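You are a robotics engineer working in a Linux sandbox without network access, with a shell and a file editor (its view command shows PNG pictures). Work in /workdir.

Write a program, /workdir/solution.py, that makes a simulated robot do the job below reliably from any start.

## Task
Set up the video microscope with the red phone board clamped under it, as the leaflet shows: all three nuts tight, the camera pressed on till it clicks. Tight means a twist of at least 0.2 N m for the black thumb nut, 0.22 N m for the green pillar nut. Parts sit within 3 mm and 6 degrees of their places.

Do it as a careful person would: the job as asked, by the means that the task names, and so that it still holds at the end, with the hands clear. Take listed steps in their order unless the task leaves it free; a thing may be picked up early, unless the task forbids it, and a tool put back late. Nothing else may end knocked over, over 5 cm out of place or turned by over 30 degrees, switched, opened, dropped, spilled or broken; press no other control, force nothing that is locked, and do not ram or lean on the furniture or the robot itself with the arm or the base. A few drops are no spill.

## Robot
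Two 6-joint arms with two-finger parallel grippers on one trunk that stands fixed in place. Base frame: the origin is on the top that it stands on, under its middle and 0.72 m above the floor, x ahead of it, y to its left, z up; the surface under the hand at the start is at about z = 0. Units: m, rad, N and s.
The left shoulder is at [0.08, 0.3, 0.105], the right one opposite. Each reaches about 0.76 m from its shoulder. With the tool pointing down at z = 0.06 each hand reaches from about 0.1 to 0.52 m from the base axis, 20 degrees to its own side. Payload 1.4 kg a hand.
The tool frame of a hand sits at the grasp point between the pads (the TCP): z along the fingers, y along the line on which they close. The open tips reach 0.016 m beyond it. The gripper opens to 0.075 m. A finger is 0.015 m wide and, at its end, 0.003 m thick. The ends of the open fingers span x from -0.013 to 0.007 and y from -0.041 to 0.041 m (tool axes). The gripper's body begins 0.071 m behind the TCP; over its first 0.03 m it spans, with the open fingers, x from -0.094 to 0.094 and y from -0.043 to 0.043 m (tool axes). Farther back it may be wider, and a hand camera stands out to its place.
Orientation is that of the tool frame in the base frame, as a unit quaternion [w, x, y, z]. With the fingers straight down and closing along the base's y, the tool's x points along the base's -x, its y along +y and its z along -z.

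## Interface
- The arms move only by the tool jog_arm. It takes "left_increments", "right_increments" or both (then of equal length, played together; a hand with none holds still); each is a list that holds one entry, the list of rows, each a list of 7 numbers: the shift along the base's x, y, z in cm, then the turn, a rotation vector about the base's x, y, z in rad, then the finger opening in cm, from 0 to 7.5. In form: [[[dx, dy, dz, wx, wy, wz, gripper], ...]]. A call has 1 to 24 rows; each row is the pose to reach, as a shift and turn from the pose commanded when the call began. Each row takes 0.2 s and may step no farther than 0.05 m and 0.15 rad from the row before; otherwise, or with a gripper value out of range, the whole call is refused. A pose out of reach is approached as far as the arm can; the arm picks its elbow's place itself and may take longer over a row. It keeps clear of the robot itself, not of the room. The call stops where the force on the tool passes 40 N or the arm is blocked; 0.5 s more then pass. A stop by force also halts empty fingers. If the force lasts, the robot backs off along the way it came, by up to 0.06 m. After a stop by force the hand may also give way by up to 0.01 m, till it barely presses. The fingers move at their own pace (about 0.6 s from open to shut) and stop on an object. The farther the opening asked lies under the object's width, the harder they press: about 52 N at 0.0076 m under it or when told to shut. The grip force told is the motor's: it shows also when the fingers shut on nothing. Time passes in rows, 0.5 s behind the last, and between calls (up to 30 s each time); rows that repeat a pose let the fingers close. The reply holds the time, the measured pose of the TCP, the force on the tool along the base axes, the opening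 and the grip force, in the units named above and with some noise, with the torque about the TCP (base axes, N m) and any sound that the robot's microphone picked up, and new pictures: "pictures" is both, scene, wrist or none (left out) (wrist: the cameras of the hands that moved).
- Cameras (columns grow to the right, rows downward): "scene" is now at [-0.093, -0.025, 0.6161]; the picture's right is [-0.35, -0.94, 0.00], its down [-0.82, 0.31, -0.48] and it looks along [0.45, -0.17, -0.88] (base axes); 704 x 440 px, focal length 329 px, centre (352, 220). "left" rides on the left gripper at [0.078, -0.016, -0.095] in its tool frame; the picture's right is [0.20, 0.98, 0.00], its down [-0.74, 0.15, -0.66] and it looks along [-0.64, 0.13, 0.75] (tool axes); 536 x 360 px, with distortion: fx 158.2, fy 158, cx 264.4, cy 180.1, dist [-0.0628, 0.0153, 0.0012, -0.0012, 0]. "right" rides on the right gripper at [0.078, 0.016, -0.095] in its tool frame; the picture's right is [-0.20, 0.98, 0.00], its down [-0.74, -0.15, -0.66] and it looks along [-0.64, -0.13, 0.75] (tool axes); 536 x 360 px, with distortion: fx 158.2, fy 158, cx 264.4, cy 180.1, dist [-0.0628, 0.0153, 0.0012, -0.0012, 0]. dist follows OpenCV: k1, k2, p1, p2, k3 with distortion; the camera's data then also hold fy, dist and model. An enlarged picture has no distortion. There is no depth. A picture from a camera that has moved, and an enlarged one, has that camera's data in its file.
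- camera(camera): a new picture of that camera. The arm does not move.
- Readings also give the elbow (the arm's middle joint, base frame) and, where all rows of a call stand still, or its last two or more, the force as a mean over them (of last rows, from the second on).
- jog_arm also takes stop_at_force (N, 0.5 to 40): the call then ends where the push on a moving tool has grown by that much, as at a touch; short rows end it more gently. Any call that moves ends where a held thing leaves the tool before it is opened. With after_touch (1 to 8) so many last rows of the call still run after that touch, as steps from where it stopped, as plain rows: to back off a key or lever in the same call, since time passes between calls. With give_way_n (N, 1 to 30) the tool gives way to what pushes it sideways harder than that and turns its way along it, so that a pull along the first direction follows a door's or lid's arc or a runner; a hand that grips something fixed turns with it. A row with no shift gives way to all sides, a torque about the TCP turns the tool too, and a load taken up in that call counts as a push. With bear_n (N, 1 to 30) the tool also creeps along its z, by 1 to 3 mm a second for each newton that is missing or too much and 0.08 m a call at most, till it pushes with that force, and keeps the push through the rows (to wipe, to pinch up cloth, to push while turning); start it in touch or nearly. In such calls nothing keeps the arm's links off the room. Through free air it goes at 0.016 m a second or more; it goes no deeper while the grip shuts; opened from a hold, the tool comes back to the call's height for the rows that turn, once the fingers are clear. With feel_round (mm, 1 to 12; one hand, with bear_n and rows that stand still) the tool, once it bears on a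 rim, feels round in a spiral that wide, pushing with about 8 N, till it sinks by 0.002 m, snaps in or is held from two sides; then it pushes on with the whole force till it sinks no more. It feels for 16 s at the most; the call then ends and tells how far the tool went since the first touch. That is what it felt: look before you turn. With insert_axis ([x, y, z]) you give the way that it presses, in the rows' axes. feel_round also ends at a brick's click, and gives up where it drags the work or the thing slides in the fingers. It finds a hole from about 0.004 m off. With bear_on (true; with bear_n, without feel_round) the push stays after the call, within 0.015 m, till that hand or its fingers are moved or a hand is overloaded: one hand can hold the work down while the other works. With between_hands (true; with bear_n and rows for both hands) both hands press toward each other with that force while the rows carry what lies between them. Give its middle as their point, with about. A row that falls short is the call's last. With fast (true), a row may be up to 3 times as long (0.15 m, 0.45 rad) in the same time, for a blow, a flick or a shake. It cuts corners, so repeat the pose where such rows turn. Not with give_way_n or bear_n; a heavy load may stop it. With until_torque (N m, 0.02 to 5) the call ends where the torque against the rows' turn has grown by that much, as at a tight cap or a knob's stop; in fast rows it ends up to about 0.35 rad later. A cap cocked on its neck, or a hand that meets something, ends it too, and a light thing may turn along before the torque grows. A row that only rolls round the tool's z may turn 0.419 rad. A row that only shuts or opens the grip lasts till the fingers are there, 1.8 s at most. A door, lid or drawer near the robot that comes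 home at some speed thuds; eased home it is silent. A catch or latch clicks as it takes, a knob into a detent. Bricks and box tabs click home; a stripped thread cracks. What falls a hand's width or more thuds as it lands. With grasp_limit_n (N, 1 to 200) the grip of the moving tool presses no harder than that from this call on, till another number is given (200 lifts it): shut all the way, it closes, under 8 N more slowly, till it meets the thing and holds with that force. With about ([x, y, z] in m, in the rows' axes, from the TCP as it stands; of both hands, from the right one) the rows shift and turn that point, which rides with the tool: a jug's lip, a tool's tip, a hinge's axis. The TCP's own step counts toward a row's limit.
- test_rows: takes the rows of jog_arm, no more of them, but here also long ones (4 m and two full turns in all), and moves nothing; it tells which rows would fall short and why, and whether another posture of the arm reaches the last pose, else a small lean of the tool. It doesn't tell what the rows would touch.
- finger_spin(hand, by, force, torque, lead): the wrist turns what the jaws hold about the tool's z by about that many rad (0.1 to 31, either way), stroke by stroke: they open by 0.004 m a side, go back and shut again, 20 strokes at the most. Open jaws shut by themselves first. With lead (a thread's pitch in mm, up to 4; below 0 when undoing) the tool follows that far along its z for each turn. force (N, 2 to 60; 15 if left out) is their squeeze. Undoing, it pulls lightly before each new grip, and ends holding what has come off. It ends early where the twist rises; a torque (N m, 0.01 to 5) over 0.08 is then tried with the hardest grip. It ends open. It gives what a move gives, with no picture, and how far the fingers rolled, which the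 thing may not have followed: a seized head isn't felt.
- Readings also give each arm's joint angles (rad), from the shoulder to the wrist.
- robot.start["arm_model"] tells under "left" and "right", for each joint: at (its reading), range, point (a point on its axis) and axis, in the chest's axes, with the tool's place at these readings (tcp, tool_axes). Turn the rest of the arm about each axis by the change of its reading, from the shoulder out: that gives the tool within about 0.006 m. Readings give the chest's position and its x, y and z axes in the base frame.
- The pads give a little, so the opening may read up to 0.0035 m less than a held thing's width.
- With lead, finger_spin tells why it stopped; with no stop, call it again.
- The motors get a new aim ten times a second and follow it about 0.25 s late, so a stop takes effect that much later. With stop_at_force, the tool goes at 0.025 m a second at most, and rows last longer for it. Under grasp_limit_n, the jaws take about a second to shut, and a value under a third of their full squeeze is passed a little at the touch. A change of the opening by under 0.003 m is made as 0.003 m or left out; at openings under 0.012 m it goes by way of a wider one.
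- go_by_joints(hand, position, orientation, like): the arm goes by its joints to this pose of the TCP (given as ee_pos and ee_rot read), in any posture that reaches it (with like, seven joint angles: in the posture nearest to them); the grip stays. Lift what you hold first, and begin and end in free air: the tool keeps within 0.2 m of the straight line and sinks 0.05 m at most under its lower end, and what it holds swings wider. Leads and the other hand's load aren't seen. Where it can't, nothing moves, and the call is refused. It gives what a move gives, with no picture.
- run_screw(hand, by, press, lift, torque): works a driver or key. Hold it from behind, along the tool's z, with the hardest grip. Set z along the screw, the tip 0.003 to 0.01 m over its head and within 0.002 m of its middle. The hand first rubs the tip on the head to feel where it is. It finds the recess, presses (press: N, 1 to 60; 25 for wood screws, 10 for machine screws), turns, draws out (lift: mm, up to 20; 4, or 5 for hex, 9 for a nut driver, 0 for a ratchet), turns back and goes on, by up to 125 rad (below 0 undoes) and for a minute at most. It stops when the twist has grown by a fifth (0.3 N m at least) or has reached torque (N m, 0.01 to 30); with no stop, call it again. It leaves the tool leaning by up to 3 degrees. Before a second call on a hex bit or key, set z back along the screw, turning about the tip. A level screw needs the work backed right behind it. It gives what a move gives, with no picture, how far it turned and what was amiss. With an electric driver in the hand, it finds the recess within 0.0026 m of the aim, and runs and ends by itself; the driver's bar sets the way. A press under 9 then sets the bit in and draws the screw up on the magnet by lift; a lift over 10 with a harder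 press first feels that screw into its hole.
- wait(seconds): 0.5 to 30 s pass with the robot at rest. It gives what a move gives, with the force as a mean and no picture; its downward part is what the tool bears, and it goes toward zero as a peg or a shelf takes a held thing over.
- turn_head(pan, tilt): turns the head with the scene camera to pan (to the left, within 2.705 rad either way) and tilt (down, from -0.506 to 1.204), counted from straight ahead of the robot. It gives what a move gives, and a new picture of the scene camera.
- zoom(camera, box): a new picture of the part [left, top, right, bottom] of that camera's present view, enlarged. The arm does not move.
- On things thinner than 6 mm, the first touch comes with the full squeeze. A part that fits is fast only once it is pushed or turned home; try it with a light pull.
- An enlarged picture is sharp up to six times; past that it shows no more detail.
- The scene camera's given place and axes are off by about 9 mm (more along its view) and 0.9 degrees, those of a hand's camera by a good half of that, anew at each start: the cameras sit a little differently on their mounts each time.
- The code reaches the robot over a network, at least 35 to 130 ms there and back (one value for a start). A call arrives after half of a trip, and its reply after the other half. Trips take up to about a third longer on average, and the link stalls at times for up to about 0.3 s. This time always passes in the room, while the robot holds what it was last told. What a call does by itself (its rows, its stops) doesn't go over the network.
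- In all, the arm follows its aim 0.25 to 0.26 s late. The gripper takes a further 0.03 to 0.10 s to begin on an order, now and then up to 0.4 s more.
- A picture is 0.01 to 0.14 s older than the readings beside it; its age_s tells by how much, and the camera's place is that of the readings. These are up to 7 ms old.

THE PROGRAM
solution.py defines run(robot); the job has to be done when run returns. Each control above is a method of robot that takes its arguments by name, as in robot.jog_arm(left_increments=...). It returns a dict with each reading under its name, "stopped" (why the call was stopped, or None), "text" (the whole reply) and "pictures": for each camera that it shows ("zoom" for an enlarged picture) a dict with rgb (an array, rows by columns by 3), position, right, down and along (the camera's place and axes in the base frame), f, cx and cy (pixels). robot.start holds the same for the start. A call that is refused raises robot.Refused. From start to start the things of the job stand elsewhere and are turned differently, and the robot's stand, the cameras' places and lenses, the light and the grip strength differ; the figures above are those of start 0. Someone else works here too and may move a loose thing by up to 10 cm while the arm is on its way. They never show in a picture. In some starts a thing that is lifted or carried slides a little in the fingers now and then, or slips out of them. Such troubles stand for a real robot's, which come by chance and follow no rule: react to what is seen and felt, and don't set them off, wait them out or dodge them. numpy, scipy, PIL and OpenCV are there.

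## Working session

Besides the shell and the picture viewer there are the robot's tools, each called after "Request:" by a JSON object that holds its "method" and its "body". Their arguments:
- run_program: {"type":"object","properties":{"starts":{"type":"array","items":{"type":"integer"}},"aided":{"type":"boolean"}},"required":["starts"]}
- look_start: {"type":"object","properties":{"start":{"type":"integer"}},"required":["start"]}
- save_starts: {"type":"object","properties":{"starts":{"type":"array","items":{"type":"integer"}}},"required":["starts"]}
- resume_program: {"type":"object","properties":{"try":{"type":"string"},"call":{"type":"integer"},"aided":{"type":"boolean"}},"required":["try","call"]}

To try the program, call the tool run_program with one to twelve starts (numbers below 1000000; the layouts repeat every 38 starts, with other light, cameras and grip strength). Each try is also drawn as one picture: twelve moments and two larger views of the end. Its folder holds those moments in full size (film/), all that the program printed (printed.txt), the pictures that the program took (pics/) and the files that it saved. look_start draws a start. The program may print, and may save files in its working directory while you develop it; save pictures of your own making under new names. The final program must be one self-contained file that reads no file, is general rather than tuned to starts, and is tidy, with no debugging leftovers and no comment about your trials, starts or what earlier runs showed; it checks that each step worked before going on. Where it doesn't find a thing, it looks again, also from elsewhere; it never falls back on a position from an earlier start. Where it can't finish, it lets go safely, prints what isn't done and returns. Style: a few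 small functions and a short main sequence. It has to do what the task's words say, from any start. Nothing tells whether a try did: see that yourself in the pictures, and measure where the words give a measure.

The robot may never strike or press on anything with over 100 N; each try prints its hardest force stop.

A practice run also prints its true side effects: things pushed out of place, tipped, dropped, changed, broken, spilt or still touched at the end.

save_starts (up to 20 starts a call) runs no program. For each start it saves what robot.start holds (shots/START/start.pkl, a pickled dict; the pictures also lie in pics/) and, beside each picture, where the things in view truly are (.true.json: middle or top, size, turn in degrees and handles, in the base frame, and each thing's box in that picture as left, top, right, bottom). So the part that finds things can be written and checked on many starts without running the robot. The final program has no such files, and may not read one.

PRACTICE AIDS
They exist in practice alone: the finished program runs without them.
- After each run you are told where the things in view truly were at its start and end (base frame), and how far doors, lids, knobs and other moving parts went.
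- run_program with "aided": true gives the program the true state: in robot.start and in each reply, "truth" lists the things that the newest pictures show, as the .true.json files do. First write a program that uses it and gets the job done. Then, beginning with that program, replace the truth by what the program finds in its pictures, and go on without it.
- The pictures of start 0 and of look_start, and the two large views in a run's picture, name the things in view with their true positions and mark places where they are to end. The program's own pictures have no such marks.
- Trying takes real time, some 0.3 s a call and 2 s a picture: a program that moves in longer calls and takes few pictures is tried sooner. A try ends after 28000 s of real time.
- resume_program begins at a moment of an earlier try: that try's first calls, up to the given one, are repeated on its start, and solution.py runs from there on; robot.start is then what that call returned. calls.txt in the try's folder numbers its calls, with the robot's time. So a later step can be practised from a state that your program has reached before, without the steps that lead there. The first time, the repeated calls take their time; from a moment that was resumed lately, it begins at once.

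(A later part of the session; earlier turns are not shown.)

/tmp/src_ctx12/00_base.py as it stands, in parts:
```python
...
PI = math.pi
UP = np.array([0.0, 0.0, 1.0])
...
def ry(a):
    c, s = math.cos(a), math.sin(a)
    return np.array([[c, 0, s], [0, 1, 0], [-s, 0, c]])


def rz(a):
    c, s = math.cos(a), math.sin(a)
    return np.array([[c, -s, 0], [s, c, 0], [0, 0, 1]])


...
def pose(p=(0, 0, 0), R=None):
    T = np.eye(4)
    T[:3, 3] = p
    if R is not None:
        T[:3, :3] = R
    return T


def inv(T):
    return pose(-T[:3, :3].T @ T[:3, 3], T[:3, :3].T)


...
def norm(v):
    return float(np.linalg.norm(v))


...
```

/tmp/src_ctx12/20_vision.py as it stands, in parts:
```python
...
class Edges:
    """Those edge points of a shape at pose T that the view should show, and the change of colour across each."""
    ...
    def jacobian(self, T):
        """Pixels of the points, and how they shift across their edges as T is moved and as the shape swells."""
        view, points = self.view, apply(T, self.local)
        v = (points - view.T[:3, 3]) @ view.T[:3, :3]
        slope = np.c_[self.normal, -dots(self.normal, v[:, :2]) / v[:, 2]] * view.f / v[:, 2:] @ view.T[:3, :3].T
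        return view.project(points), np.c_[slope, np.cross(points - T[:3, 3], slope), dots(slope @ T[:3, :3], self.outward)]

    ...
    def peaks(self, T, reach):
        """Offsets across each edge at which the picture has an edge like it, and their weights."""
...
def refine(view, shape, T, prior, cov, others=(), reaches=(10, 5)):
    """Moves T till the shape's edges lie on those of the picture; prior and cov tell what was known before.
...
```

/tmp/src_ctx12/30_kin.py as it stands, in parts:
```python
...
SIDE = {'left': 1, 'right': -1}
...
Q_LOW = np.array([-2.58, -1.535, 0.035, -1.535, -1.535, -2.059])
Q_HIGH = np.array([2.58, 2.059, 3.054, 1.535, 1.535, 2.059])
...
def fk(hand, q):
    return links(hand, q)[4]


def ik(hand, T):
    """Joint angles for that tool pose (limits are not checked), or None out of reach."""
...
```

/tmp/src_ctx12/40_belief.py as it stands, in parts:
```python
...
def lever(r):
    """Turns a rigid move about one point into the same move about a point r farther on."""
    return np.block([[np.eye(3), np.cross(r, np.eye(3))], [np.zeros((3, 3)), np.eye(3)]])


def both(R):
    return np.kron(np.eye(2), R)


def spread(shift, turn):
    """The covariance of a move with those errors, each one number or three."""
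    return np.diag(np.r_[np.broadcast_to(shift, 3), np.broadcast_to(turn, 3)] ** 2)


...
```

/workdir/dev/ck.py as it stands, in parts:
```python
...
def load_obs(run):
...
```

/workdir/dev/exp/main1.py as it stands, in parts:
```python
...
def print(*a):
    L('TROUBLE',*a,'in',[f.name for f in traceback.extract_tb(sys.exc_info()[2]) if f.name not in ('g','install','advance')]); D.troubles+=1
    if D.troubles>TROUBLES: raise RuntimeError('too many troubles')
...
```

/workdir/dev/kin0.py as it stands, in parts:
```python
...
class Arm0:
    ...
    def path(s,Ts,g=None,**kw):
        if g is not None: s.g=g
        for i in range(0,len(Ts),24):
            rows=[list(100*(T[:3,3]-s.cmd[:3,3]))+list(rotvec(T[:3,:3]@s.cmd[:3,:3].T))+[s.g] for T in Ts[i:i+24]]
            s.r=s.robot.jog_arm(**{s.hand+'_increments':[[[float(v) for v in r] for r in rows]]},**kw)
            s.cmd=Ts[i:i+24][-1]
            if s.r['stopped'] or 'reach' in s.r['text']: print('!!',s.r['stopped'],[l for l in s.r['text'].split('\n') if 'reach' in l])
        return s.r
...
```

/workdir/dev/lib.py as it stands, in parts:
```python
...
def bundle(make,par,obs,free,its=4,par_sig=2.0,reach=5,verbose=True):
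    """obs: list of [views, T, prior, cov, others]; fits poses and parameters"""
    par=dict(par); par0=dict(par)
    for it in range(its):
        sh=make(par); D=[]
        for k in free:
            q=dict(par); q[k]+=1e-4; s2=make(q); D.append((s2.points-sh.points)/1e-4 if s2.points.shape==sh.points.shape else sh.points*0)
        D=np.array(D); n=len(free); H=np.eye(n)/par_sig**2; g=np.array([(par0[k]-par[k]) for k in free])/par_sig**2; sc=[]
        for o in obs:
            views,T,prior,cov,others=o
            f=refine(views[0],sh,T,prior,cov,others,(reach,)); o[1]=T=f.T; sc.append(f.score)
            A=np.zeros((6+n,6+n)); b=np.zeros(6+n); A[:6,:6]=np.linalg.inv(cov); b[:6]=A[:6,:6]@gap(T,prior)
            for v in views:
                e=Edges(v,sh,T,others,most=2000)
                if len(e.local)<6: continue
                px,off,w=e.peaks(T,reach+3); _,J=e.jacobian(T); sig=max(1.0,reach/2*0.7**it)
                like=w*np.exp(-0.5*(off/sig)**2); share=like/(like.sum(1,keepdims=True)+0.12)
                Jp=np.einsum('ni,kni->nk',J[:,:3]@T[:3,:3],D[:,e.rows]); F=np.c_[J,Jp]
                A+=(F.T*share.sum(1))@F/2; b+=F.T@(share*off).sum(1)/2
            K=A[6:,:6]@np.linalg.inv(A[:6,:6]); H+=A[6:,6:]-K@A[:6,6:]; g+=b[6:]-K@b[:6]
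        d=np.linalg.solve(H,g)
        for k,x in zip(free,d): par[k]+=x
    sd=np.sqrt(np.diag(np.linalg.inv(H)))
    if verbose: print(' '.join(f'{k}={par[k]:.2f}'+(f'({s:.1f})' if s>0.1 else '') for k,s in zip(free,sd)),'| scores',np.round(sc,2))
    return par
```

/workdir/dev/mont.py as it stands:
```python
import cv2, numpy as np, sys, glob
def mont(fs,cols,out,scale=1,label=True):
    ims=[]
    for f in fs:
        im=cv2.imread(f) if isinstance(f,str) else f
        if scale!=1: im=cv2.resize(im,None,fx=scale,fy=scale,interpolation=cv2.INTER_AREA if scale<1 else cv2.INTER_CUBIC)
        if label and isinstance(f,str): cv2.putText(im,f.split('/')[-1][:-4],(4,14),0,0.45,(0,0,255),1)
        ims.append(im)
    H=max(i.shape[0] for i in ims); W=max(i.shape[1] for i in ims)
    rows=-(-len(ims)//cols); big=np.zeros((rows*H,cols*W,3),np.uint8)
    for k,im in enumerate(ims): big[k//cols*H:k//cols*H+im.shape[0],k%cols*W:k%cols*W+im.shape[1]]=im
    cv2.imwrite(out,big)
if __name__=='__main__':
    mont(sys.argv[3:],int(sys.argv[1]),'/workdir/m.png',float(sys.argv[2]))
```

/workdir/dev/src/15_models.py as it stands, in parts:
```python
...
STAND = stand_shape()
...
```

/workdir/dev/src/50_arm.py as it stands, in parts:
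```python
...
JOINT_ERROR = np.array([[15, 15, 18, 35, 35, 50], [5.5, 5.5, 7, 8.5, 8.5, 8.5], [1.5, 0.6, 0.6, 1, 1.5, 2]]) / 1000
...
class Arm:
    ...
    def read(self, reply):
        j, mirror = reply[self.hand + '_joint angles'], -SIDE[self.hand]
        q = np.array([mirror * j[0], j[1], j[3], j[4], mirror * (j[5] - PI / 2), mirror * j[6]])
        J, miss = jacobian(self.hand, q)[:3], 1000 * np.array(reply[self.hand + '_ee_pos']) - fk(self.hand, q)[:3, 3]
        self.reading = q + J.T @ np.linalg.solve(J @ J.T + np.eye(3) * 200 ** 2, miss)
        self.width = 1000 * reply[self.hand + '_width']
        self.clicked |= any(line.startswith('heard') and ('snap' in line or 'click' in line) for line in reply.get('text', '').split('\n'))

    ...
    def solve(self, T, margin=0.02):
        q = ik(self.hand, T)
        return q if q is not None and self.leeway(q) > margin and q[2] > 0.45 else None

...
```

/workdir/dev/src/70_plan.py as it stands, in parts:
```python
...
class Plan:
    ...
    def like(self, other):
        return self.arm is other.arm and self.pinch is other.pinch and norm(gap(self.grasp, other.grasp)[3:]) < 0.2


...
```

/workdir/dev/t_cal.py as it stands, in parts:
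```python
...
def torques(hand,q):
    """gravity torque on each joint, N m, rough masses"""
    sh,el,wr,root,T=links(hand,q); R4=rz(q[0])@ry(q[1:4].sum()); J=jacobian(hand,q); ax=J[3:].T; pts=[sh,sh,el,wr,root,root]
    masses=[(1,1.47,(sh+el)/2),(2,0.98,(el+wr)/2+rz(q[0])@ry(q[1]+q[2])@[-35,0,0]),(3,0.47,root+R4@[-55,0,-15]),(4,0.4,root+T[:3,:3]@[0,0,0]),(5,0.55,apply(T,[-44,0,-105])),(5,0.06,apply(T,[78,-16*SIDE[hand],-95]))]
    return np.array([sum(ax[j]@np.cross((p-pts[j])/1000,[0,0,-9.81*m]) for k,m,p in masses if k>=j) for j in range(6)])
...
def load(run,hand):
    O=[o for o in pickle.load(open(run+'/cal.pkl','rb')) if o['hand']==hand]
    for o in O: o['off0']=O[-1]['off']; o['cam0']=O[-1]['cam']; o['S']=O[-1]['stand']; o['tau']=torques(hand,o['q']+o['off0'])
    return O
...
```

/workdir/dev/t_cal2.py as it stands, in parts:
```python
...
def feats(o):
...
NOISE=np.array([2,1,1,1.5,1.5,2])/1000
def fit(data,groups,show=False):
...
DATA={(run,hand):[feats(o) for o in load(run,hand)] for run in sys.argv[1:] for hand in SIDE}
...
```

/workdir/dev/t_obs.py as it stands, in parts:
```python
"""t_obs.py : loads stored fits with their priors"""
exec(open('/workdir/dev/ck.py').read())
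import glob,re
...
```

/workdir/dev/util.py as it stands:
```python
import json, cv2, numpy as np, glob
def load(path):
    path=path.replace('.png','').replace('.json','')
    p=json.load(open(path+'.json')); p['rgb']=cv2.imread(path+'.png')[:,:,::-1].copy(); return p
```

```bash
cd /workdir && cat dev/t_cal.py; cat > /tmp/c3.py <<'E'
import os,sys
os.environ['QUIET']='1'
sys.argv=['x','runs/046_start11','runs/046_start1','runs/046_start19']
exec(open('/workdir/dev/t_cal2.py').read())
for key,data in DATA.items():
    print(key,len(data))
    for gs in (base,base+['baserot'],base+['baserot','tau'],base+['baserot','tau','basepos'],base+['baserot','tau','basepos','way']):
        c,e=fit(data,gs); print('   ',gs[3:],f'{c:.2f} {e:.0f}')
    fit(data,base+['baserot','tau','basepos','way'],show=True)
E
OMP_NUM_THREADS=1 python3 /tmp/c3.py
```

```text
exec(open('/workdir/dev/lib.py').read())
def torques(hand,q):
    """gravity torque on each joint, N m, rough masses"""
    sh,el,wr,root,T=links(hand,q); R4=rz(q[0])@ry(q[1:4].sum()); J=jacobian(hand,q); ax=J[3:].T; pts=[sh,sh,el,wr,root,root]
    masses=[(1,1.47,(sh+el)/2),(2,0.98,(el+wr)/2+rz(q[0])@ry(q[1]+q[2])@[-35,0,0]),(3,0.47,root+R4@[-55,0,-15]),(4,0.4,root+T[:3,:3]@[0,0,0]),(5,0.55,apply(T,[-44,0,-105])),(5,0.06,apply(T,[78,-16*SIDE[hand],-95]))]
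    return np.array([sum(ax[j]@np.cross((p-pts[j])/1000,[0,0,-9.81*m]) for k,m,p in masses if k>=j) for j in range(6)])
def rows(o):
    """residual move of the stand, its info, slopes for joints, camera, stand"""
    hand=o['hand']; q=o['q']+o['off0']; Tt=fk(hand,q); C=Tt@o['cam0']; T=C@inv(o['C'])@o['T']; A=both(C[:3,:3]@o['C'][:3,:3].T); info=A@o['info']@A.T
    sight=np.r_[T[:3,3]+[25,0,30]-C[:3,3],0,0,0]*0.002; cov=np.linalg.inv(info+1e-6*np.eye(6))+spread(0.3,0.002)+np.outer(sight,sight)
    r=gap(o['S'],T)
    Jq=-lever(T[:3,3]-Tt[:3,3])@jacobian(hand,q); Jc=-lever(T[:3,3]-C[:3,3])@both(Tt[:3,:3])
    return r,cov,Jq,Jc
def load(run,hand):
    O=[o for o in pickle.load(open(run+'/cal.pkl','rb')) if o['hand']==hand]
    for o in O: o['off0']=O[-1]['off']; o['cam0']=O[-1]['cam']; o['S']=O[-1]['stand']; o['tau']=torques(hand,o['q']+o['off0'])
    return O
if __name__=='__main__':
  for run in sys.argv[1:]:
    for hand in SIDE:
        O=load(run,hand); print(run,hand,len(O),'const',(1000*O[0]['off0']).round())
        for o in O:
            r,cov,Jq,Jc=rows(o); P=np.eye(6)*0.03**2; K=P@Jq.T@np.linalg.inv(Jq@P@Jq.T+cov); o['d']=K@r; o['sd']=np.sqrt(np.diag(P-K@Jq@P))
        W,H=300,170; im=np.full((H*3,W*6,3),255,'u1')
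        for j in range(6):
            for k,fx in enumerate((lambda o:o['tau'][j],lambda o:o['q'][j],lambda o:np.sign(o['way'][j])*abs(o['way'][j])**.5)):
                x=np.array([fx(o) for o in O]); lo,hi=min(x.min(),0)-1e-3,max(x.max(),0)+1e-3
                X=lambda v:int(j*W+10+(v-lo)/(hi-lo)*(W-20)); Y=lambda v:int(k*H+H/2-np.clip(v*2000,-H/2+3,H/2-3))
                cv2.line(im,(X(lo),Y(0)),(X(hi),Y(0)),(200,200,200)); cv2.line(im,(X(0),Y(-.02)),(X(0),Y(.02)),(200,200,200))
                cv2.putText(im,f"j{j+1} {['tau','q','way'][k]} {lo:.2f}..{hi:.2f} sd{1000*np.median([o['sd'][j] for o in O]):.0f}",(j*W+5,k*H+12),0,.4,(0,0,0))
                for o,v in zip(O,x): cv2.circle(im,(X(v),Y(o['d'][j])),2,(0,0,255) if o['shaken'] else (255,0,0),-1)
        cv2.imwrite(f"/tmp/cal_{run.split('start')[-1]}{hand[0]}.png",im)
('runs/046_start11', 'left') 54
    [] 1.04 528
    ['baserot'] 0.81 384
    ['baserot', 'tau'] 0.61 335
    ['baserot', 'tau', 'basepos'] 0.58 325
    ['baserot', 'tau', 'basepos', 'way'] 0.53 341
      const -9.6(17.8) -4.6(2.2) -10.7(7.6) 10.7(3.4) 8.6(0.7) -14.6(9.1)
      cam -0.9(0.3) 0.1(1.1) -0.2(0.4) 0.3(0.7) -0.8(0.7) -0.9(9.0)
      stand -1.0(1.8) -0.2(1.8) 0.0(0.3) 0.0(1.0) 0.1(1.0) 6.6(7.7)
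      baserot 4.8(1.7) -15.4(1.6) 5.5(17.1)
      tau 0.0(0.1) 0.7(0.2) 1.0(1.0) 6.0(1.7) 22.4(3.7) -19.0(14.7)
      basepos 3.9(2.5) 0.9(2.2) -2.9(0.8)
      way -1.7(0.4) -0.0(0.5) -0.3(0.4) -0.1(0.4) -0.2(0.4) -0.3(0.5)
('runs/046_start11', 'right') 54
    [] 1.30 833
    ['baserot'] 0.80 439
    ['baserot', 'tau'] 0.64 395
    ['baserot', 'tau', 'basepos'] 0.52 320
    ['baserot', 'tau', 'basepos', 'way'] 0.44 327
      const 21.4(14.8) -25.4(2.1) -3.9(6.4) 29.7(2.9) -8.0(0.8) 32.4(9.0)
      cam -0.4(0.3) -0.0(1.2) -0.4(0.4) -2.9(0.6) -3.5(0.7) 2.0(8.9)
      stand -2.6(1.8) -0.7(1.8) 0.0(0.3) -0.1(1.0) 0.1(1.0) -13.6(7.4)
      baserot -7.0(1.7) -25.1(1.5) -10.7(14.8)
      tau 0.0(0.1) 0.6(0.2) 1.0(0.9) 4.2(1.4) 15.4(3.7) 0.9(14.3)
      basepos 10.3(2.6) 2.9(2.2) -5.9(0.8)
      way -2.0(0.4) -0.3(0.5) 0.5(0.3) -0.1(0.4) -0.2(0.5) -0.2(0.5)
('runs/046_start1', 'left') 54
    [] 0.61 311
    ['baserot'] 0.45 247
    ['baserot', 'tau'] 0.34 232
    ['baserot', 'tau', 'basepos'] 0.34 236
    ['baserot', 'tau', 'basepos', 'way'] 0.20 223
      const -1.0(17.5) -7.9(3.8) 1.6(6.7) -7.5(3.3) 6.9(1.2) -6.8(9.0)
      cam -0.8(0.3) 0.0(1.2) -0.1(0.5) 0.9(0.7) -1.7(0.7) -0.4(9.0)
      stand -0.2(1.9) -0.0(1.8) 0.0(0.3) -0.0(1.0) 0.0(1.0) 2.8(5.3)
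      baserot 4.7(2.4) -9.9(1.7) 3.5(17.1)
      tau 0.0(0.1) 0.6(0.2) 0.6(0.9) 6.6(1.9) 17.2(4.3) -7.1(13.0)
      basepos 0.8(3.4) 0.1(2.1) -0.0(1.1)
      way -2.6(0.4) -0.4(0.4) -0.3(0.4) -0.3(0.5) -0.6(0.5) -1.0(0.6)
('runs/046_start1', 'right') 54
    [] 0.71 350
    ['baserot'] 0.69 353
    ['baserot', 'tau'] 0.46 279
    ['baserot', 'tau', 'basepos'] 0.44 278
    ['baserot', 'tau', 'basepos', 'way'] 0.39 291
      const 3.3(18.4) 5.2(1.8) -16.1(7.8) 0.7(3.7) 1.4(0.6) -5.2(9.0)
      cam -0.9(0.2) -0.3(1.1) 0.1(0.5) -1.8(0.6) -1.1(0.8) -0.0(9.0)
      stand -0.2(1.8) -0.3(1.8) 0.0(0.3) 0.0(1.0) 0.0(1.0) 3.1(8.7)
      baserot 0.9(1.3) -10.0(1.7) -4.1(17.4)
      tau 0.0(0.1) 0.6(0.3) 2.1(1.1) 8.8(1.7) 21.6(4.7) 2.7(15.4)
      basepos 0.9(1.9) 1.2(2.3) -1.9(0.9)
      way -1.8(0.5) -0.1(0.6) -0.3(0.3) -0.2(0.4) -1.0(0.4) -0.6(0.5)
('runs/046_start19', 'left') 54
    [] 0.75 407
    ['baserot'] 0.61 313
    ['baserot', 'tau'] 0.39 258
    ['baserot', 'tau', 'basepos'] 0.39 262
    ['baserot', 'tau', 'basepos', 'way'] 0.34 276
      const -5.1(18.1) -1.1(1.9) -1.5(8.0) -2.8(3.4) 8.4(0.7) -9.6(9.0)
      cam -1.0(0.3) 0.0(1.1) 0.1(0.4) 1.2(0.6) -1.5(0.7) -0.3(8.9)
      stand -0.7(1.8) -0.4(1.8) 0.0(0.3) -0.0(1.0) 0.0(1.0) 4.4(8.2)
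      baserot 5.7(1.5) -13.7(1.6) 3.9(17.2)
      tau 0.0(0.1) 0.6(0.2) 0.9(1.1) 8.8(1.6) 21.8(3.6) -24.6(14.0)
      basepos 2.7(2.2) 1.6(2.3) -0.3(0.8)
      way -1.7(0.5) -0.2(0.5) 0.4(0.3) -0.1(0.4) -0.3(0.4) -0.2(0.5)
('runs/046_start19', 'right') 54
    [] 0.75 403
    ['baserot'] 0.55 303
    ['baserot', 'tau'] 0.36 257
    ['baserot', 'tau', 'basepos'] 0.32 239
    ['baserot', 'tau', 'basepos', 'way'] 0.25 250
      const 11.7(17.6) -2.1(2.6) -16.8(6.8) 11.6(2.8) -2.5(0.8) 21.7(9.1)
      cam -0.8(0.3) 0.2(1.1) 0.4(0.4) 0.7(0.7) 1.1(0.7) 0.9(9.0)
      stand -0.9(1.9) 0.4(1.8) 0.0(0.3) -0.1(1.0) 0.1(1.0) -10.4(6.8)
      baserot 0.5(1.9) -14.7(1.6) -3.5(17.0)
      tau 0.0(0.1) 0.8(0.2) 1.0(0.9) 3.8(1.8) 24.4(3.5) -9.0(14.9)
      basepos 3.6(2.9) -1.5(2.2) -4.0(0.9)
      way -1.8(0.4) -0.3(0.4) 0.1(0.4) -0.1(0.4) -0.0(0.5) -0.4(0.6)
```

```bash
cd /workdir && ls -la runs/046_start11 | grep -v '\.jpg' | head -20; cat dev/exp/calib.py; cat dev/ck.py; cat dev/lib.py | head -30
```

```text
total 9684
drwxr-xr-x   4 agent agent    4096 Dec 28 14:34 .
drwxr-xr-x 105 agent agent    4096 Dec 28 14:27 ..
-rw-r--r--   1 agent agent  133845 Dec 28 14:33 cal.pkl
-rw-r--r--   1 agent agent    4886 Jan  1  1970 calls.txt
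-rw-r--r--   1 agent agent   19200 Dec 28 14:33 dbg.txt
drwxr-xr-x   2 agent agent    4096 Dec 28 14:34 film
-rw-r--r--   1 agent agent 1408508 Jan  1  1970 film.png
-rw-r--r--   1 agent agent 6754816 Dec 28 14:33 obs.pkl
drwxr-xr-x   2 agent agent   12288 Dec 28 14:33 pics
-rw-r--r--   1 agent agent       0 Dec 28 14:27 printed.txt
-rw-r--r--   1 agent agent  127851 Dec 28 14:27 solution.py
-rw-r--r--   1 agent agent 1427645 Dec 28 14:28 views.pkl
def run(robot):
    robot=Spy(robot); D.pics=False; D.bench=bench=Bench(robot); add_kit(bench); out=[]
    for a in bench.arms: rise(a)
    survey_table(bench); calibrate(bench); stand=bench.stand
    _send=Arm.send
    def send(s,path,**k): s.path=[s.target]+list(path); return _send(s,path,**k)
    Arm.send=send
    for arm in bench.arms:
        rng=np.random.default_rng(1); C=[]
        for _ in range(3): C+=outlooks(bench,arm,stand.middle,lambda w: rng.uniform()+norm(w)/500)
        visited=[]
        for k in range(36):
            visited.append(max(C,key=lambda q:min((norm(q-o) for o in visited),default=0)))
        order=[visited.pop(0)]
        while visited: order.append(visited.pop(int(np.argmin([norm(q-order[-1]) for q in visited]))))
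        for k,q in enumerate(order):
            try: bench.travel(arm,q)
            except Trouble as t: L('TROUBLE',t); continue
            for rep in range(2):
                if rep:
                    if k%2: break
                    arm.glide(arm.T)
                D.used=None; view=arm.camera.zoom(stand.corners,40); view.T=arm.camera.T
                fit=locate(view,STAND,stand.T,4*stand.doubt(arm.camera)+spread(2,0.01),bench.scene(stand)+arm.bodies(arm.q)[:1])
                if fit.score>0.6 and fit.count>60:
                    T=moved(fit.T,np.linalg.solve(fit.info+1e-6*np.eye(6),fit.pull))
                    out.append(dict(hand=arm.hand,q=arm.reading,way=arm.path[-1]-arm.path[-3],shaken=rep,C=view.T,T=T,info=fit.info,score=fit.score,stand=stand.T,cam=arm.camera.local,off=arm.errors[:6].copy()))
                bench.see(view,arm.camera,stand,{arm:SWAY})
        pickle.dump(out,open('cal.pkl','wb'))
    finish(bench)
exec(open('/workdir/dev/lib.py').read())
os.chdir('/tmp'); exec(open('/workdir/dev/exp/dbg.py').read()); os.chdir('/workdir')
class Rob: pass
def load_ck(f): return restore(Rob(),base64.b64encode(open(f,'rb').read()))
def load_obs(run):
    out=[]
    with open(run+'/obs.pkl','rb') as f:
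        while True:
            try: o=pickle.load(f)
            except EOFError: break
            C=o['C']; o['view']=View(dict(rgb=cv2.imdecode(o['jpg'],1),f=o['f'],cx=o['centre'][0]+.5,cy=o['centre'][1]+.5,position=C[:3,3]/1000,right=C[:3,0],down=C[:3,1],along=C[:3,2]))
            o['others']=[(SHAPES[n] if isinstance(n,str) else fingers(round(n[1]),n[2]),U) for n,U in o['others'] if isinstance(n,str) or 0<=n[1]<80]; out.append(o)
    return out
def big(view,items,others=(),up=2,gamma=1):
    im=cv2.resize(np.clip(255*(np.clip(view.rgb,0,255)/255)**gamma,0,255).astype('u1')[:,:,::-1],None,fx=up,fy=up,interpolation=cv2.INTER_CUBIC)
    for shape,T in items:
        e=Edges(view,shape,T,others)
        if not len(e.local): continue
        px,off,w=e.peaks(T,5); good=(w*np.exp(-0.5*(off/1.3)**2)).max(1)>0.3
        for u,g in zip((px+.5)*up-.5,good): cv2.circle(im,(int(round(u[0])),int(round(u[1]))),1,(0,255,0) if g else (0,0,255),-1)
    return im
import glob, pickle, json, sys, os
sys.path.insert(0,'/workdir/dev')
for _f in sorted(glob.glob('/workdir/dev/src/*.py')): exec(compile(open(_f).read(),_f,'exec'))
from mont import mont
from util import load
np.set_printoptions(precision=2,suppress=True,linewidth=170)
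def overlay(view,items,others=(),up=1,gamma=1):
    im=np.clip(255*(np.clip(view.rgb,0,255)/255)**gamma,0,255).astype('u1')[:,:,::-1].copy()
    if up!=1: im=cv2.resize(im,None,fx=up,fy=up,interpolation=cv2.INTER_CUBIC)
    for k,(shape,T) in enumerate(items):
        e=Edges(view,shape,T,[it for j,it in enumerate(items) if j!=k]+list(others))
        if len(e.local)==0: continue
        px,off,w=e.peaks(T,5); good=(w*np.exp(-0.5*(off/1.3)**2)).max(1)>0.3
        for u,g in zip(px,good):
            u=(u+0.5)*up-0.5
            cv2.circle(im,(int(round(u[0])),int(round(u[1]))),0 if up==1 else 1,(0,255,0) if g else (0,0,255),-1)
    return im
def shift_search(view,shape,T,others=(),rng=40):
    e=Edges(view,shape,T,others,most=150); px,_=e.jacobian(T)
    g=np.arange(-rng,rng+1,2.0); S=np.stack(np.meshgrid(g,g),-1).reshape(-1,2)
    r=e.response(px[:,None]+S[None],2.0,1.5); sc=(r*r/(1+r*r)).mean(0); return S[sc.argmax()],sc.max()
def bundle(make,par,obs,free,its=4,par_sig=2.0,reach=5,verbose=True):
    """obs: list of [views, T, prior, cov, others]; fits poses and parameters"""
    par=dict(par); par0=dict(par)
    for it in range(its):
        sh=make(par); D=[]
        for k in free:
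            q=dict(par); q[k]+=1e-4; s2=make(q); D.append((s2.points-sh.points)/1e-4 if s2.points.shape==sh.points.shape else sh.points*0)
        D=np.array(D); n=len(free); H=np.eye(n)/par_sig**2; g=np.array([(par0[k]-par[k]) for k in free])/par_sig**2; sc=[]
        for o in obs:
```

```bash
cd /workdir && cat > dev/t_cal3.py <<'E'
import os,sys
os.environ['QUIET']='1'; RUNS=['runs/046_start11','runs/046_start1','runs/046_start19']; sys.argv=['x']
exec(open('/workdir/dev/t_cal2.py').read()); _load=load; exec(open('/workdir/dev/ck.py').read()); load=_load
P=STAND.points; x,y,z=P.T; n=len(P); sx,sy=np.sign(x),np.sign(y); ax,ay=np.abs(x),np.abs(y)
isb=(STAND.fillet>1); isp=STAND.metal; isg=~isb&~isp&(ax>15)&(ay<56); isk=~isb&~isp&~isg
def F(mask,v): return mask[:,None]*(np.asarray(v,float) if np.ndim(v)==2 else np.tile(np.asarray(v,float),(n,1)))
X=np.c_[sx,0*x,0*x]; Y=np.c_[0*x,sy,0*x]
near=lambda a,b:np.abs(a-b)<0.01
FIELDS={'b_x0':F(isb&(x<-44),(1,0,0)),'b_x1':F(isb&(x>94),(1,0,0)),'b_y':F(isb&(ay>89),Y),'b_top':F(isb&near(z,16),UP),
'g_ix':F(isg&near(ax,29.2),X),'g_ox':F(isg&near(ax,31.5),X),'g_iy':F(isg&near(ay,52.7),Y),'g_oy':F(isg&near(ay,55.5),Y),'g_sx':F(isg&near(ax,16.5),X),'g_sy':F(isg&near(ay,40.5),Y),'g_top':F(isg&near(z,20.6),UP),'g_bot':F((isg|isk)&near(z,16),UP),
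'k_x':F(isk&near(ax,10),X),'k_y0':F(isk&near(ay,57.1),Y),'k_y1':F(isk&near(ay,90),Y),'k_top':F(isk&near(z,22.6),UP),
'p_x':F(isp,(1,0,0)),'p_w':F(isp,np.c_[np.sign(x-83),sy,0*x]),'p_top':F(isp&near(z,172),UP),'p_lean':F(isp,np.c_[(z-16)/183,0*x,0*x])}
DF=np.array(list(FIELDS.values())); K=len(DF)
def edgeinfo(ob,T):
    view=ob['view']; e=Edges(view,STAND,T,ob['others'],most=900); _,offset,weight=e.peaks(T,5); J=e.jacobian(T)[1]
    Jp=np.einsum('ni,kni->nk',J[:,:3]@T[:3,:3],DF[:,e.rows]); like=weight*np.exp(-0.5*(offset/1.3)**2); share=like/(like.sum(1,keepdims=True)+0.12)
    scale=view.scale(T[:3,3]); noise=(0.3**2+(0.08*scale)**2)*max(1,len(J)/25); A=np.c_[J[:,:6],Jp,J[:,6]]
    info=(A.T*share.sum(1))@A/noise; pull=A.T@(share*offset).sum(1)/noise; info[-1,-1]+=1/(0.2**2+(0.3/scale)**2)
    dr=np.c_[np.eye(6+K),-info[:-1,-1]/info[-1,-1]]
    return dr@info[:,:-1],dr@pull
import pickle
if not os.path.exists('/tmp/cal3.pkl'):
    ALLD={}
    for run in RUNS:
        OB=[o for o in load_obs(run) if o['name']=='stand']
        for hand in SIDE:
            out=[]
            for o in load(run,hand):
                ob=min(OB,key=lambda b:np.abs(b['C']-o['C']).max())
                if np.abs(ob['C']-o['C']).max()>20: continue
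                T=ob['C']@inv(o['C'])@o['T']; f=refine(ob['view'],STAND,T,T,spread(30,.3),ob['others'],(6,4)); o['T']=f.T; o['C']=ob['C']; o['einfo'],o['epull']=edgeinfo(ob,f.T); out.append(o)
            ALLD[run,hand]=out; print(run,hand,len(out),flush=True)
    pickle.dump(ALLD,open('/tmp/cal3.pkl','wb'))
ALLD=pickle.load(open('/tmp/cal3.pkl','rb'))
def joint(groups,sig,show=False):
    Hp=np.eye(K)/sig**2; gp=np.zeros(K); tot=0; keep=[]
    for key,O in ALLD.items():
        H=0; g=0; c=0
        for o in O:
            r,cov,Fe=feats(o); q=o['q']+o['off0']; C=fk(o['hand'],q)@o['cam0']; A=both(C[:3,:3]@o['C'][:3,:3].T); Jq=Fe['const'][0]
            B=np.eye(6+K); B[:6,:6]=A; info=B@o['einfo']@B.T; pull=B@o['epull']
            # variable u = pose offset from the fitted one = M x + e - r
            M=np.hstack([Fe[g_][0]*Fe[g_][1] for g_ in groups]); m=M.shape[1]; Lq=np.linalg.cholesky(spread(0.15,0.001)+Jq@np.diag(NOISE**2)@Jq.T)
            G=np.zeros((6+K,m+K+6)); G[:6,:m]=M; G[6:,m:m+K]=np.eye(K); G[:6,m+K:]=Lq; u0=np.r_[-r,np.zeros(K)]
            h=G.T@info@G; h[-6:,-6:]+=np.eye(6); gg=G.T@(pull-info@u0); cc=u0@info@u0-2*pull@u0
            S=np.linalg.inv(h[-6:,-6:]); H=H+h[:-6,:-6]-h[:-6,-6:]@S@h[-6:,:-6]; g=g+gg[:-6]-h[:-6,-6:]@S@gg[-6:]; c+=cc-gg[-6:]@S@gg[-6:]
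        H[:m,:m]+=np.eye(m); S=np.linalg.inv(H[:m,:m]); Hp+=H[m:,m:]-H[m:,:m]@S@H[:m,m:]; gp+=g[m:]-H[m:,:m]@S@g[:m]; tot+=c-g[:m]@S@g[:m]+np.linalg.slogdet(H[:m,:m])[1]; keep.append((key,S,H,g,Fe))
    p=np.linalg.solve(Hp,gp); tot-=gp@p
    if show:
        print('   ',' '.join(f'{k} {v:.2f}({s:.2f})' for k,v,s in zip(FIELDS,p,np.sqrt(np.diag(np.linalg.inv(Hp))))))
        for key,S,H,g,Fe in keep:
            xx=S@(g[:m]-H[:m,m:]@p); k=0; txt=[]
            for g_ in groups:
                s=np.array(Fe[g_][1]); u=np.where(s<0.2,1000,1)*s
                if g_ not in ('stand',): txt.append(g_+' '+' '.join(f'{a:.1f}' for a in xx[k:k+len(s)]*u))
                k+=len(s)
            print('     ',key[0][-2:],key[1][0],' | '.join(txt))
    return tot
for sig in (0.001,1.0):
    for gs in (base,base+['tau','way'],base+['tau','way','baserot'],base+['tau','way','baserot','basepos']):
        print(sig,gs[3:],f'{joint(gs,sig,show=sig>.1 and len(gs)>3):.0f}')
E
OMP_NUM_THREADS=1 python3 dev/t_cal3.py
```

```text
runs/046_start11 left 54
runs/046_start11 right 54
runs/046_start1 left 54
runs/046_start1 right 54
runs/046_start19 left 54
runs/046_start19 right 54
0.001 [] 3534
0.001 ['tau', 'way'] 3057
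0.001 ['tau', 'way', 'baserot'] 2192
0.001 ['tau', 'way', 'baserot', 'basepos'] 2056
1.0 [] 1209
    b_x0 0.00(0.03) b_x1 -0.42(0.06) b_y 0.03(0.05) b_top 0.32(0.05) g_ix -0.14(0.03) g_ox -0.28(0.02) g_iy 0.34(0.04) g_oy -0.24(0.03) g_sx 0.07(0.03) g_sy 0.07(0.04) g_top 0.61(0.06) g_bot 0.67(0.05) k_x -0.16(0.02) k_y0 0.02(0.04) k_y1 -0.22(0.05) k_top 0.33(0.06) p_x -0.20(0.05) p_w 0.03(0.02) p_top -0.27(0.09) p_lean 0.89(0.07)
      11 l const 2.2 -3.9 -11.6 8.3 6.6 -13.5 | cam -0.7 -0.2 -0.2 -1.4 -1.8 -0.5 | tau 0.0 0.6 1.4 6.0 16.5 -7.2 | way -1.8 -0.3 -0.1 0.3 -0.4 -0.6
      11 r const -2.1 -26.0 6.3 25.1 -4.3 31.2 | cam -0.2 0.5 0.5 -1.1 -4.6 1.3 | tau 0.0 0.9 -0.3 5.3 11.8 25.8 | way -1.8 -0.6 0.8 0.0 -1.0 -0.0
      t1 l const 2.2 -5.8 2.7 -7.4 4.2 -4.9 | cam -1.0 0.0 0.2 0.6 -2.0 -0.2 | tau 0.0 0.4 0.2 7.9 18.2 -8.7 | way -2.7 -0.4 -0.7 -0.6 -0.5 -1.1
      t1 r const 2.1 4.3 -13.0 -0.0 1.2 -5.0 | cam -0.9 -0.3 -0.4 -2.0 -2.8 0.0 | tau 0.0 0.6 1.7 7.7 10.4 11.2 | way -1.9 -0.1 -0.2 -0.2 -1.1 -0.3
      19 l const 3.4 -1.2 -0.7 1.1 7.1 -8.8 | cam -0.8 -0.3 -0.2 -0.8 -2.7 0.2 | tau 0.0 0.6 -0.1 7.4 13.7 -19.4 | way -1.6 -0.1 0.8 -0.1 -0.4 0.0
      19 r const 2.0 -2.8 -14.9 10.3 -0.0 20.5 | cam -0.5 0.5 0.9 1.6 -0.4 0.4 | tau 0.0 0.8 0.7 4.0 20.1 9.5 | way -1.8 -0.3 0.3 0.2 -0.2 -0.3
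1.0 ['tau', 'way'] 757
    b_x0 -0.04(0.03) b_x1 -0.23(0.06) b_y 0.01(0.05) b_top 0.25(0.05) g_ix -0.11(0.03) g_ox -0.25(0.03) g_iy 0.31(0.04) g_oy -0.26(0.03) g_sx 0.08(0.03) g_sy 0.04(0.04) g_top 0.53(0.06) g_bot 0.58(0.05) k_x -0.15(0.02) k_y0 -0.01(0.04) k_y1 -0.24(0.05) k_top 0.24(0.06) p_x -0.13(0.05) p_w 0.04(0.02) p_top -0.17(0.10) p_lean 0.47(0.07)
      11 l const -1.6 -3.0 -3.3 4.9 8.4 -14.9 | cam -0.9 0.1 0.1 -0.0 -1.1 -0.9 | tau 0.0 0.7 0.4 7.9 22.0 -16.4 | way -1.7 -0.2 -0.1 0.4 -0.2 -0.4 | baserot 4.9 -13.2 5.1
      11 r const -13.8 -23.8 8.2 19.2 -7.7 33.5 | cam -0.3 0.1 0.6 -2.5 -3.4 1.8 | tau 0.0 0.8 0.1 8.1 20.8 -0.8 | way -2.0 -0.1 0.6 0.3 -0.3 -0.2 | baserot -8.5 -22.4 9.6
      t1 l const -4.3 -7.9 0.1 -6.2 6.6 -6.8 | cam -0.8 0.1 0.0 0.8 -2.0 -0.4 | tau 0.0 0.5 0.6 6.7 16.5 -5.8 | way -2.6 -0.4 -0.5 -0.6 -0.7 -1.1 | baserot 4.5 -7.7 7.5
      t1 r const 2.9 4.9 -11.7 -2.8 1.4 -5.2 | cam -1.0 -0.3 0.1 -1.8 -1.2 -0.1 | tau 0.0 0.7 2.0 9.8 21.1 2.1 | way -1.9 -0.1 -0.3 -0.2 -1.1 -0.4 | baserot 0.8 -8.0 -0.8
      19 l const -9.6 -0.7 0.2 -2.1 8.6 -9.8 | cam -0.9 -0.1 0.1 0.7 -1.8 -0.2 | tau 0.0 0.7 0.4 9.1 21.2 -25.7 | way -1.8 -0.4 0.5 -0.2 -0.2 -0.2 | baserot 5.3 -12.6 14.5
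      19 r const -0.8 0.6 -12.2 7.0 -1.9 21.6 | cam -0.5 0.4 1.2 0.5 0.5 0.8 | tau 0.0 0.7 0.7 5.5 27.5 0.7 | way -1.8 -0.1 0.2 0.2 -0.1 -0.4 | baserot -0.1 -12.0 1.8
1.0 ['tau', 'way', 'baserot'] 131
    b_x0 -0.01(0.03) b_x1 -0.28(0.06) b_y -0.04(0.05) b_top 0.18(0.05) g_ix -0.12(0.03) g_ox -0.27(0.03) g_iy 0.29(0.04) g_oy -0.28(0.03) g_sx 0.07(0.03) g_sy 0.02(0.04) g_top 0.45(0.06) g_bot 0.52(0.05) k_x -0.16(0.02) k_y0 -0.03(0.04) k_y1 -0.29(0.05) k_top 0.17(0.06) p_x -0.19(0.05) p_w 0.03(0.02) p_top -0.33(0.10) p_lean 0.46(0.07)
      11 l const -11.8 -3.6 -9.0 10.4 8.3 -14.7 | cam -1.0 0.1 -0.3 -0.1 -1.1 -0.8 | tau 0.0 0.6 0.7 6.1 20.1 -15.5 | way -1.7 -0.2 -0.2 0.1 -0.3 -0.5 | baserot 3.9 -13.8 7.3 | basepos 3.9 0.9 -2.6
      11 r const 17.7 -25.1 -2.8 29.6 -7.8 32.8 | cam -0.5 0.1 -0.3 -2.4 -3.3 1.8 | tau 0.0 0.7 0.9 5.1 18.8 0.6 | way -1.9 -0.3 0.4 -0.2 -0.2 -0.3 | baserot -5.1 -24.3 -7.1 | basepos 10.4 3.2 -5.6
      t1 l const -5.5 -7.8 0.4 -6.2 6.5 -6.8 | cam -0.9 0.1 0.0 0.9 -2.1 -0.4 | tau 0.0 0.5 0.5 6.8 16.0 -5.8 | way -2.7 -0.4 -0.5 -0.6 -0.7 -1.1 | baserot 4.6 -7.7 7.4 | basepos 1.1 -0.0 -0.4
      t1 r const 2.9 5.4 -16.5 1.5 1.3 -5.2 | cam -1.1 -0.3 0.0 -1.8 -1.2 -0.0 | tau 0.0 0.6 2.2 8.2 20.8 3.2 | way -1.9 -0.2 -0.3 -0.3 -1.0 -0.4 | baserot 0.5 -8.7 -3.9 | basepos 0.9 1.1 -1.6
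      19 l const -13.5 -1.6 3.9 -3.9 8.6 -9.8 | cam -1.0 -0.1 0.1 0.7 -1.8 -0.2 | tau 0.0 0.7 0.1 9.7 21.3 -26.3 | way -1.8 -0.4 0.4 -0.1 -0.2 -0.2 | baserot 5.4 -12.5 11.1 | basepos 3.0 1.7 0.3
      19 r const 9.6 -1.0 -16.8 11.1 -1.9 21.5 | cam -0.8 0.3 0.7 0.6 0.7 0.7 | tau 0.0 0.8 1.0 4.7 25.8 -2.9 | way -1.8 -0.2 0.2 0.1 -0.1 -0.4 | baserot 2.4 -13.2 -1.5 | basepos 3.6 -1.4 -3.5
1.0 ['tau', 'way', 'baserot', 'basepos'] 31
```

```bash
cd /workdir && cat > /tmp/c4.py <<'E'
import os,sys
os.environ['QUIET']='1'
sys.argv=['x','runs/046_start11','runs/046_start1','runs/046_start19']
exec(open('/workdir/dev/t_cal2.py').read())
rng=np.random.default_rng(0)
TAU=np.array([0,.65,.7,7,21,0])/1000
def solve(data,groups,mean,noise):
    A=[];b=[]
    for r,cov,F in data:
        Jq=F['const'][0]; Wt=np.linalg.inv(np.linalg.cholesky(cov+Jq@np.diag(noise**2)@Jq.T)); A.append(Wt@np.hstack([F[g][0]*groups[g] for g in groups])); b.append(Wt@(r-sum(F[g][0]@m for g,m in mean.items())))
    A=np.vstack(A); b=np.concatenate(b); x=np.linalg.solve(A.T@A+np.eye(A.shape[1]),A.T@b); out={};k=0
    for g,s in groups.items(): out[g]=x[k:k+len(s)]*s+mean.get(g,0); k+=len(s)
    for g,m in mean.items(): out.setdefault(g,m)
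    return out
def tcp(hand,q,p):
    J=jacobian(hand,q); T=fk(hand,q); d=J@(p['const']+p.get('tau',0)*torques(hand,q))
    return d+lever(T[:3,3]-(60,300*SIDE[hand],60))@np.r_[p.get('basepos',np.zeros(3)),p.get('baserot',np.zeros(3))]
a=np.array
B=dict(const=a([15,15,18,35,35,50])/1000,cam=a([1,1,1,.006,.006,.006]),stand=a([2,2,.3,.001,.001,.005]))
for (run,hand),data in DATA.items():
    Q=[]
    while len(Q)<100:
        p=np.array([rng.uniform(50,650),rng.uniform(-700,500),15]); az=math.atan2(p[1]-300*SIDE[hand],p[0]-60)
        q=ik(hand,pose(p,rz(az+rng.normal(0,.3))@ry(PI-rng.uniform(0,.8))@rz(rng.uniform(-1.5,1.5))))
        if q is not None and (q>Q_LOW).all() and (q<Q_HIGH).all() and q[2]>.5: Q.append(q)
    full=solve(data,dict(B,tau=a([1e-4,.001,.001,.003,.005,.01]),baserot=a([.02,.02,.005]),basepos=a([4.,4,4])),dict(tau=TAU),np.zeros(6))
    s=SIDE[hand]; out=[]
    for name,G,mean,noise in (('const',B,{},JOINT_ERROR[1]),('tau',B,dict(tau=TAU),JOINT_ERROR[1]*.7),('rot0',dict(B,baserot=a([.012,.012,.001])),dict(tau=TAU),JOINT_ERROR[1]*.35),
        ('rot0+pos',dict(B,baserot=a([.012,.012,.001]),basepos=a([3.,3,3])),dict(tau=TAU),JOINT_ERROR[1]*.35),
        ('rotM+pos',dict(B,baserot=a([.006,.006,.001]),basepos=a([3.,3,3])),dict(tau=TAU,baserot=a([.003*s,-.012,0])),JOINT_ERROR[1]*.35),
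        ('notau',dict(B,baserot=a([.012,.012,.001]),basepos=a([3.,3,3])),{},JOINT_ERROR[1]*.5)):
        E=[]
        for _ in range(6):
            p=solve([data[k] for k in rng.choice(len(data),5,replace=False)],G,mean,noise)
            E+=[norm((tcp(hand,q,p)-tcp(hand,q,full))[:3]) for q in Q[::3]]
        out.append(f'{name} {np.mean(E):.1f}/{np.max(E):.1f}')
    print(run[-2:],hand[0],*out,sep='  ')
E
OMP_NUM_THREADS=1 python3 /tmp/c4.py
```

```text
11  l  const 5.2/10.4  tau 5.1/9.8  rot0 4.7/7.5  rot0+pos 2.2/4.9  rotM+pos 2.1/4.3  notau 3.2/9.5
11  r  const 11.7/26.1  tau 12.2/22.6  rot0 11.6/21.4  rot0+pos 4.9/14.1  rotM+pos 4.6/13.4  notau 5.0/12.2
t1  l  const 3.0/5.7  tau 2.9/6.8  rot0 1.6/5.7  rot0+pos 1.7/5.3  rotM+pos 1.0/2.9  notau 1.7/4.7
t1  r  const 2.7/5.6  tau 2.3/4.4  rot0 2.3/4.1  rot0+pos 1.5/5.7  rotM+pos 1.6/3.3  notau 2.2/5.4
19  l  const 3.8/7.0  tau 4.2/6.9  rot0 3.4/6.3  rot0+pos 1.8/3.8  rotM+pos 1.7/3.5  notau 2.2/5.2
19  r  const 6.2/10.5  tau 6.4/10.5  rot0 6.0/10.0  rot0+pos 2.7/5.2  rotM+pos 2.3/4.2  notau 3.1/7.0
```

```bash
cd /workdir && grep -n -E "RESULT|TROUBLE" runs/045_start1/dbg.txt | cut -c1-200 | head -40; grep -n -E "RESULT.*(nut|monitor)" runs/045_start{11,13,17,19}/dbg.txt | cut -c1-200
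```

```text
127:[112 228s] RESULT teal cradle True (0.1 -0.3 -0.5 | -0.3 0.1 0.4) TRUE [16. 23.]
207:[167 298s] RESULT red phone board True (-0.3 0.4 0.1 | 0.4 -0.9 0.3) TRUE [21. 24.]
268:[210 358s] RESULT left gold clamp True (1.5 -0.7 -0.7 | 0.4 -0.9 0.8) TRUE [22. 30.]
328:[254 424s] RESULT right gold clamp True (0.7 0.3 0.0 | -0.8 -1.6 0.6) TRUE [22. 30.]
416:[348 679s] RESULT left thumb nut True (-0.8 -0.5 0.4 | -0.9 1.0 0.1) TRUE [30. 45.]
517:[452 941s] RESULT right thumb nut False (4.0 -5.2 -6.7 | -3.0 1.1 -1.0) TRUE [30. 45.]
518:[452 941s] TROUBLE the right thumb nut does not sit right; trying again in ['deliver']
583:[489 1005s] TROUBLE the right thumb nut does not go down; trying again in ['deliver', 'slide', 'slide']
595:[496 1022s] TROUBLE the right thumb nut slipped out of the fingers; trying again in ['recover', 'set_down', 'travel', 'swing', 'swing', 'send', 'send']
642:[558 1165s] TROUBLE the right thumb nut is not where it was; trying again in ['fetch', 'make_sure']
653:[562 1172s] TROUBLE The right arm was held up: stopped in row 6 (right hand): the held thing left the tool; the commanded pose is now the measured one in ['swing', 'swing', 'send', 'send']
666:[597 1224s] TROUBLE The right arm was held up: stopped in row 13 (right hand): the arm was blocked (hand on something outside); the commanded pose is now the measured one in ['swing', 'swing', 'se
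668:[599 1227s] TROUBLE The right arm was held up: stopped in row 4 (right hand): the force on the tool passed its limit at 40 N (the readings are from after the stop); the commanded pose is now the m
721:[690 1452s] TROUBLE the right thumb nut is not to be found
795:[814 1713s] TROUBLE the right thumb nut is not to be found
runs/045_start11/dbg.txt:437:[375 733s] RESULT left thumb nut False (-2.6 -0.3 2.9 | -0.5 1.3 1.2) TRUE [30. 45.]
runs/045_start11/dbg.txt:451:[382 733s] RESULT left thumb nut False (-1.9 -0.4 2.0 | -1.2 0.6 0.9) TRUE [30. 45.]
runs/045_start11/dbg.txt:471:[407 775s] RESULT left thumb nut True (-0.4 -0.4 -0.5 | -2.1 -0.0 -0.1) TRUE [30. 45.]
runs/045_start11/dbg.txt:586:[574 1152s] RESULT right thumb nut False (0.2 -0.4 0.1 | 0.2 1.1 0.3) TRUE [30. 45.]
runs/045_start11/dbg.txt:606:[601 1202s] RESULT right thumb nut True (-0.1 -0.3 -0.6 | -1.7 0.1 -0.5) TRUE [30. 45.]
runs/045_start13/dbg.txt:352:[300 614s] RESULT left thumb nut True (2.1 0.4 -0.3 | 0.3 1.4 -0.2) TRUE [30. 45.]
runs/045_start13/dbg.txt:429:[390 860s] RESULT right thumb nut True (-0.0 -0.1 -0.8 | -0.6 0.2 -0.4) TRUE [30. 45.]
runs/045_start13/dbg.txt:728:[678 1305s] RESULT monitor bracket True (1.0 0.3 1.0 | 2.4 -0.7 -0.3) TRUE [148. 179.]
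runs/045_start13/dbg.txt:887:[837 1675s] RESULT green nut False (1.3 -0.0 -2.3 | 0.5 1.6 1.0) TRUE [181. 196.]
runs/045_start13/dbg.txt:901:[844 1675s] RESULT green nut False (1.2 -0.0 -2.2 | 0.4 1.7 1.0) TRUE [181. 196.]
runs/045_start13/dbg.txt:921:[868 1712s] RESULT green nut True (0.2 -0.5 0.3 | -0.2 0.9 0.3) TRUE [181. 196.]
runs/045_start13/dbg.txt:1161:[1063 2016s] RESULT monitor True (-1.2 -0.2 -1.4 | -1.0 0.8 0.2) TRUE [157. 235.]
runs/045_start17/dbg.txt:398:[323 579s] RESULT left thumb nut True (1.2 1.3 1.1 | 1.1 0.3 -0.9) TRUE [30. 45.]
runs/045_start17/dbg.txt:506:[444 890s] RESULT right thumb nut True (-0.3 -0.0 -0.2 | -1.4 -0.1 0.1) TRUE [30. 45.]
runs/045_start17/dbg.txt:762:[674 1246s] RESULT monitor bracket True (1.1 0.2 0.5 | 2.9 -0.7 0.1) TRUE [148. 179.]
runs/045_start17/dbg.txt:913:[814 1561s] RESULT green nut False (3.9 -0.1 -4.7 | -1.2 -0.7 -0.7) TRUE [181. 196.]
runs/045_start17/dbg.txt:927:[821 1561s] RESULT green nut False (-1.4 0.8 1.3 | -0.6 2.0 1.9) TRUE [181. 196.]
runs/045_start17/dbg.txt:947:[845 1597s] RESULT green nut True (0.1 -0.0 -0.1 | -0.5 0.8 0.2) TRUE [181. 196.]
runs/045_start17/dbg.txt:1190:[1048 1927s] RESULT monitor False (-2.9 1.1 0.7 | -1.1 0.8 0.7) TRUE [157. 235.]
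runs/045_start17/dbg.txt:1204:[1055 1927s] RESULT monitor False (-2.9 1.0 0.2 | -0.9 0.7 0.6) TRUE [157. 235.]
runs/045_start17/dbg.txt:1259:[1098 1999s] RESULT monitor True (-0.1 -0.1 -1.9 | -0.2 0.7 -0.6) TRUE [157. 235.]
runs/045_start19/dbg.txt:387:[312 584s] RESULT left thumb nut False (2.1 0.0 -4.4 | -2.5 1.6 2.6) TRUE [30. 45.]
runs/045_start19/dbg.txt:401:[319 584s] RESULT left thumb nut False (1.6 -0.1 -3.8 | -2.4 2.0 -2.4) TRUE [30. 45.]
runs/045_start19/dbg.txt:421:[343 624s] RESULT left thumb nut True (0.2 -0.2 -0.7 | -1.7 -1.1 -0.3) TRUE [30. 45.]
runs/045_start19/dbg.txt:512:[431 866s] RESULT right thumb nut False (1.8 -0.2 -5.0 | -2.1 1.1 -4.0) TRUE [30. 45.]
runs/045_start19/dbg.txt:526:[438 866s] RESULT right thumb nut False (1.2 -0.3 -6.8 | -0.8 3.9 -8.9) TRUE [30. 45.]
runs/045_start19/dbg.txt:594:[485 942s] RESULT right thumb nut False (4.5 -2.5 -0.7 | -0.0 1.1 -0.1) TRUE [30. 45.]
runs/045_start19/dbg.txt:641:[514 983s] RESULT right thumb nut False (-0.1 -0.2 -0.1 | -0.7 -0.5 -0.2) TRUE [31. 46.]
runs/045_start19/dbg.txt:662:[541 1032s] RESULT right thumb nut True (-0.0 0.1 -0.2 | -0.7 -1.1 0.1) TRUE [30. 45.]
runs/045_start19/dbg.txt:959:[852 1557s] RESULT monitor bracket True (0.5 0.4 2.1 | 1.9 -1.1 -0.7) TRUE [148. 179.]
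runs/045_start19/dbg.txt:1097:[986 1877s] RESULT green nut True (1.4 -0.8 0.9 | -2.2 1.1 -0.5) TRUE [181. 196.]
runs/045_start19/dbg.txt:1292:[1145 2136s] RESULT monitor True (-0.4 -0.9 -1.7 | -1.3 0.5 0.0) TRUE [157. 235.]
```

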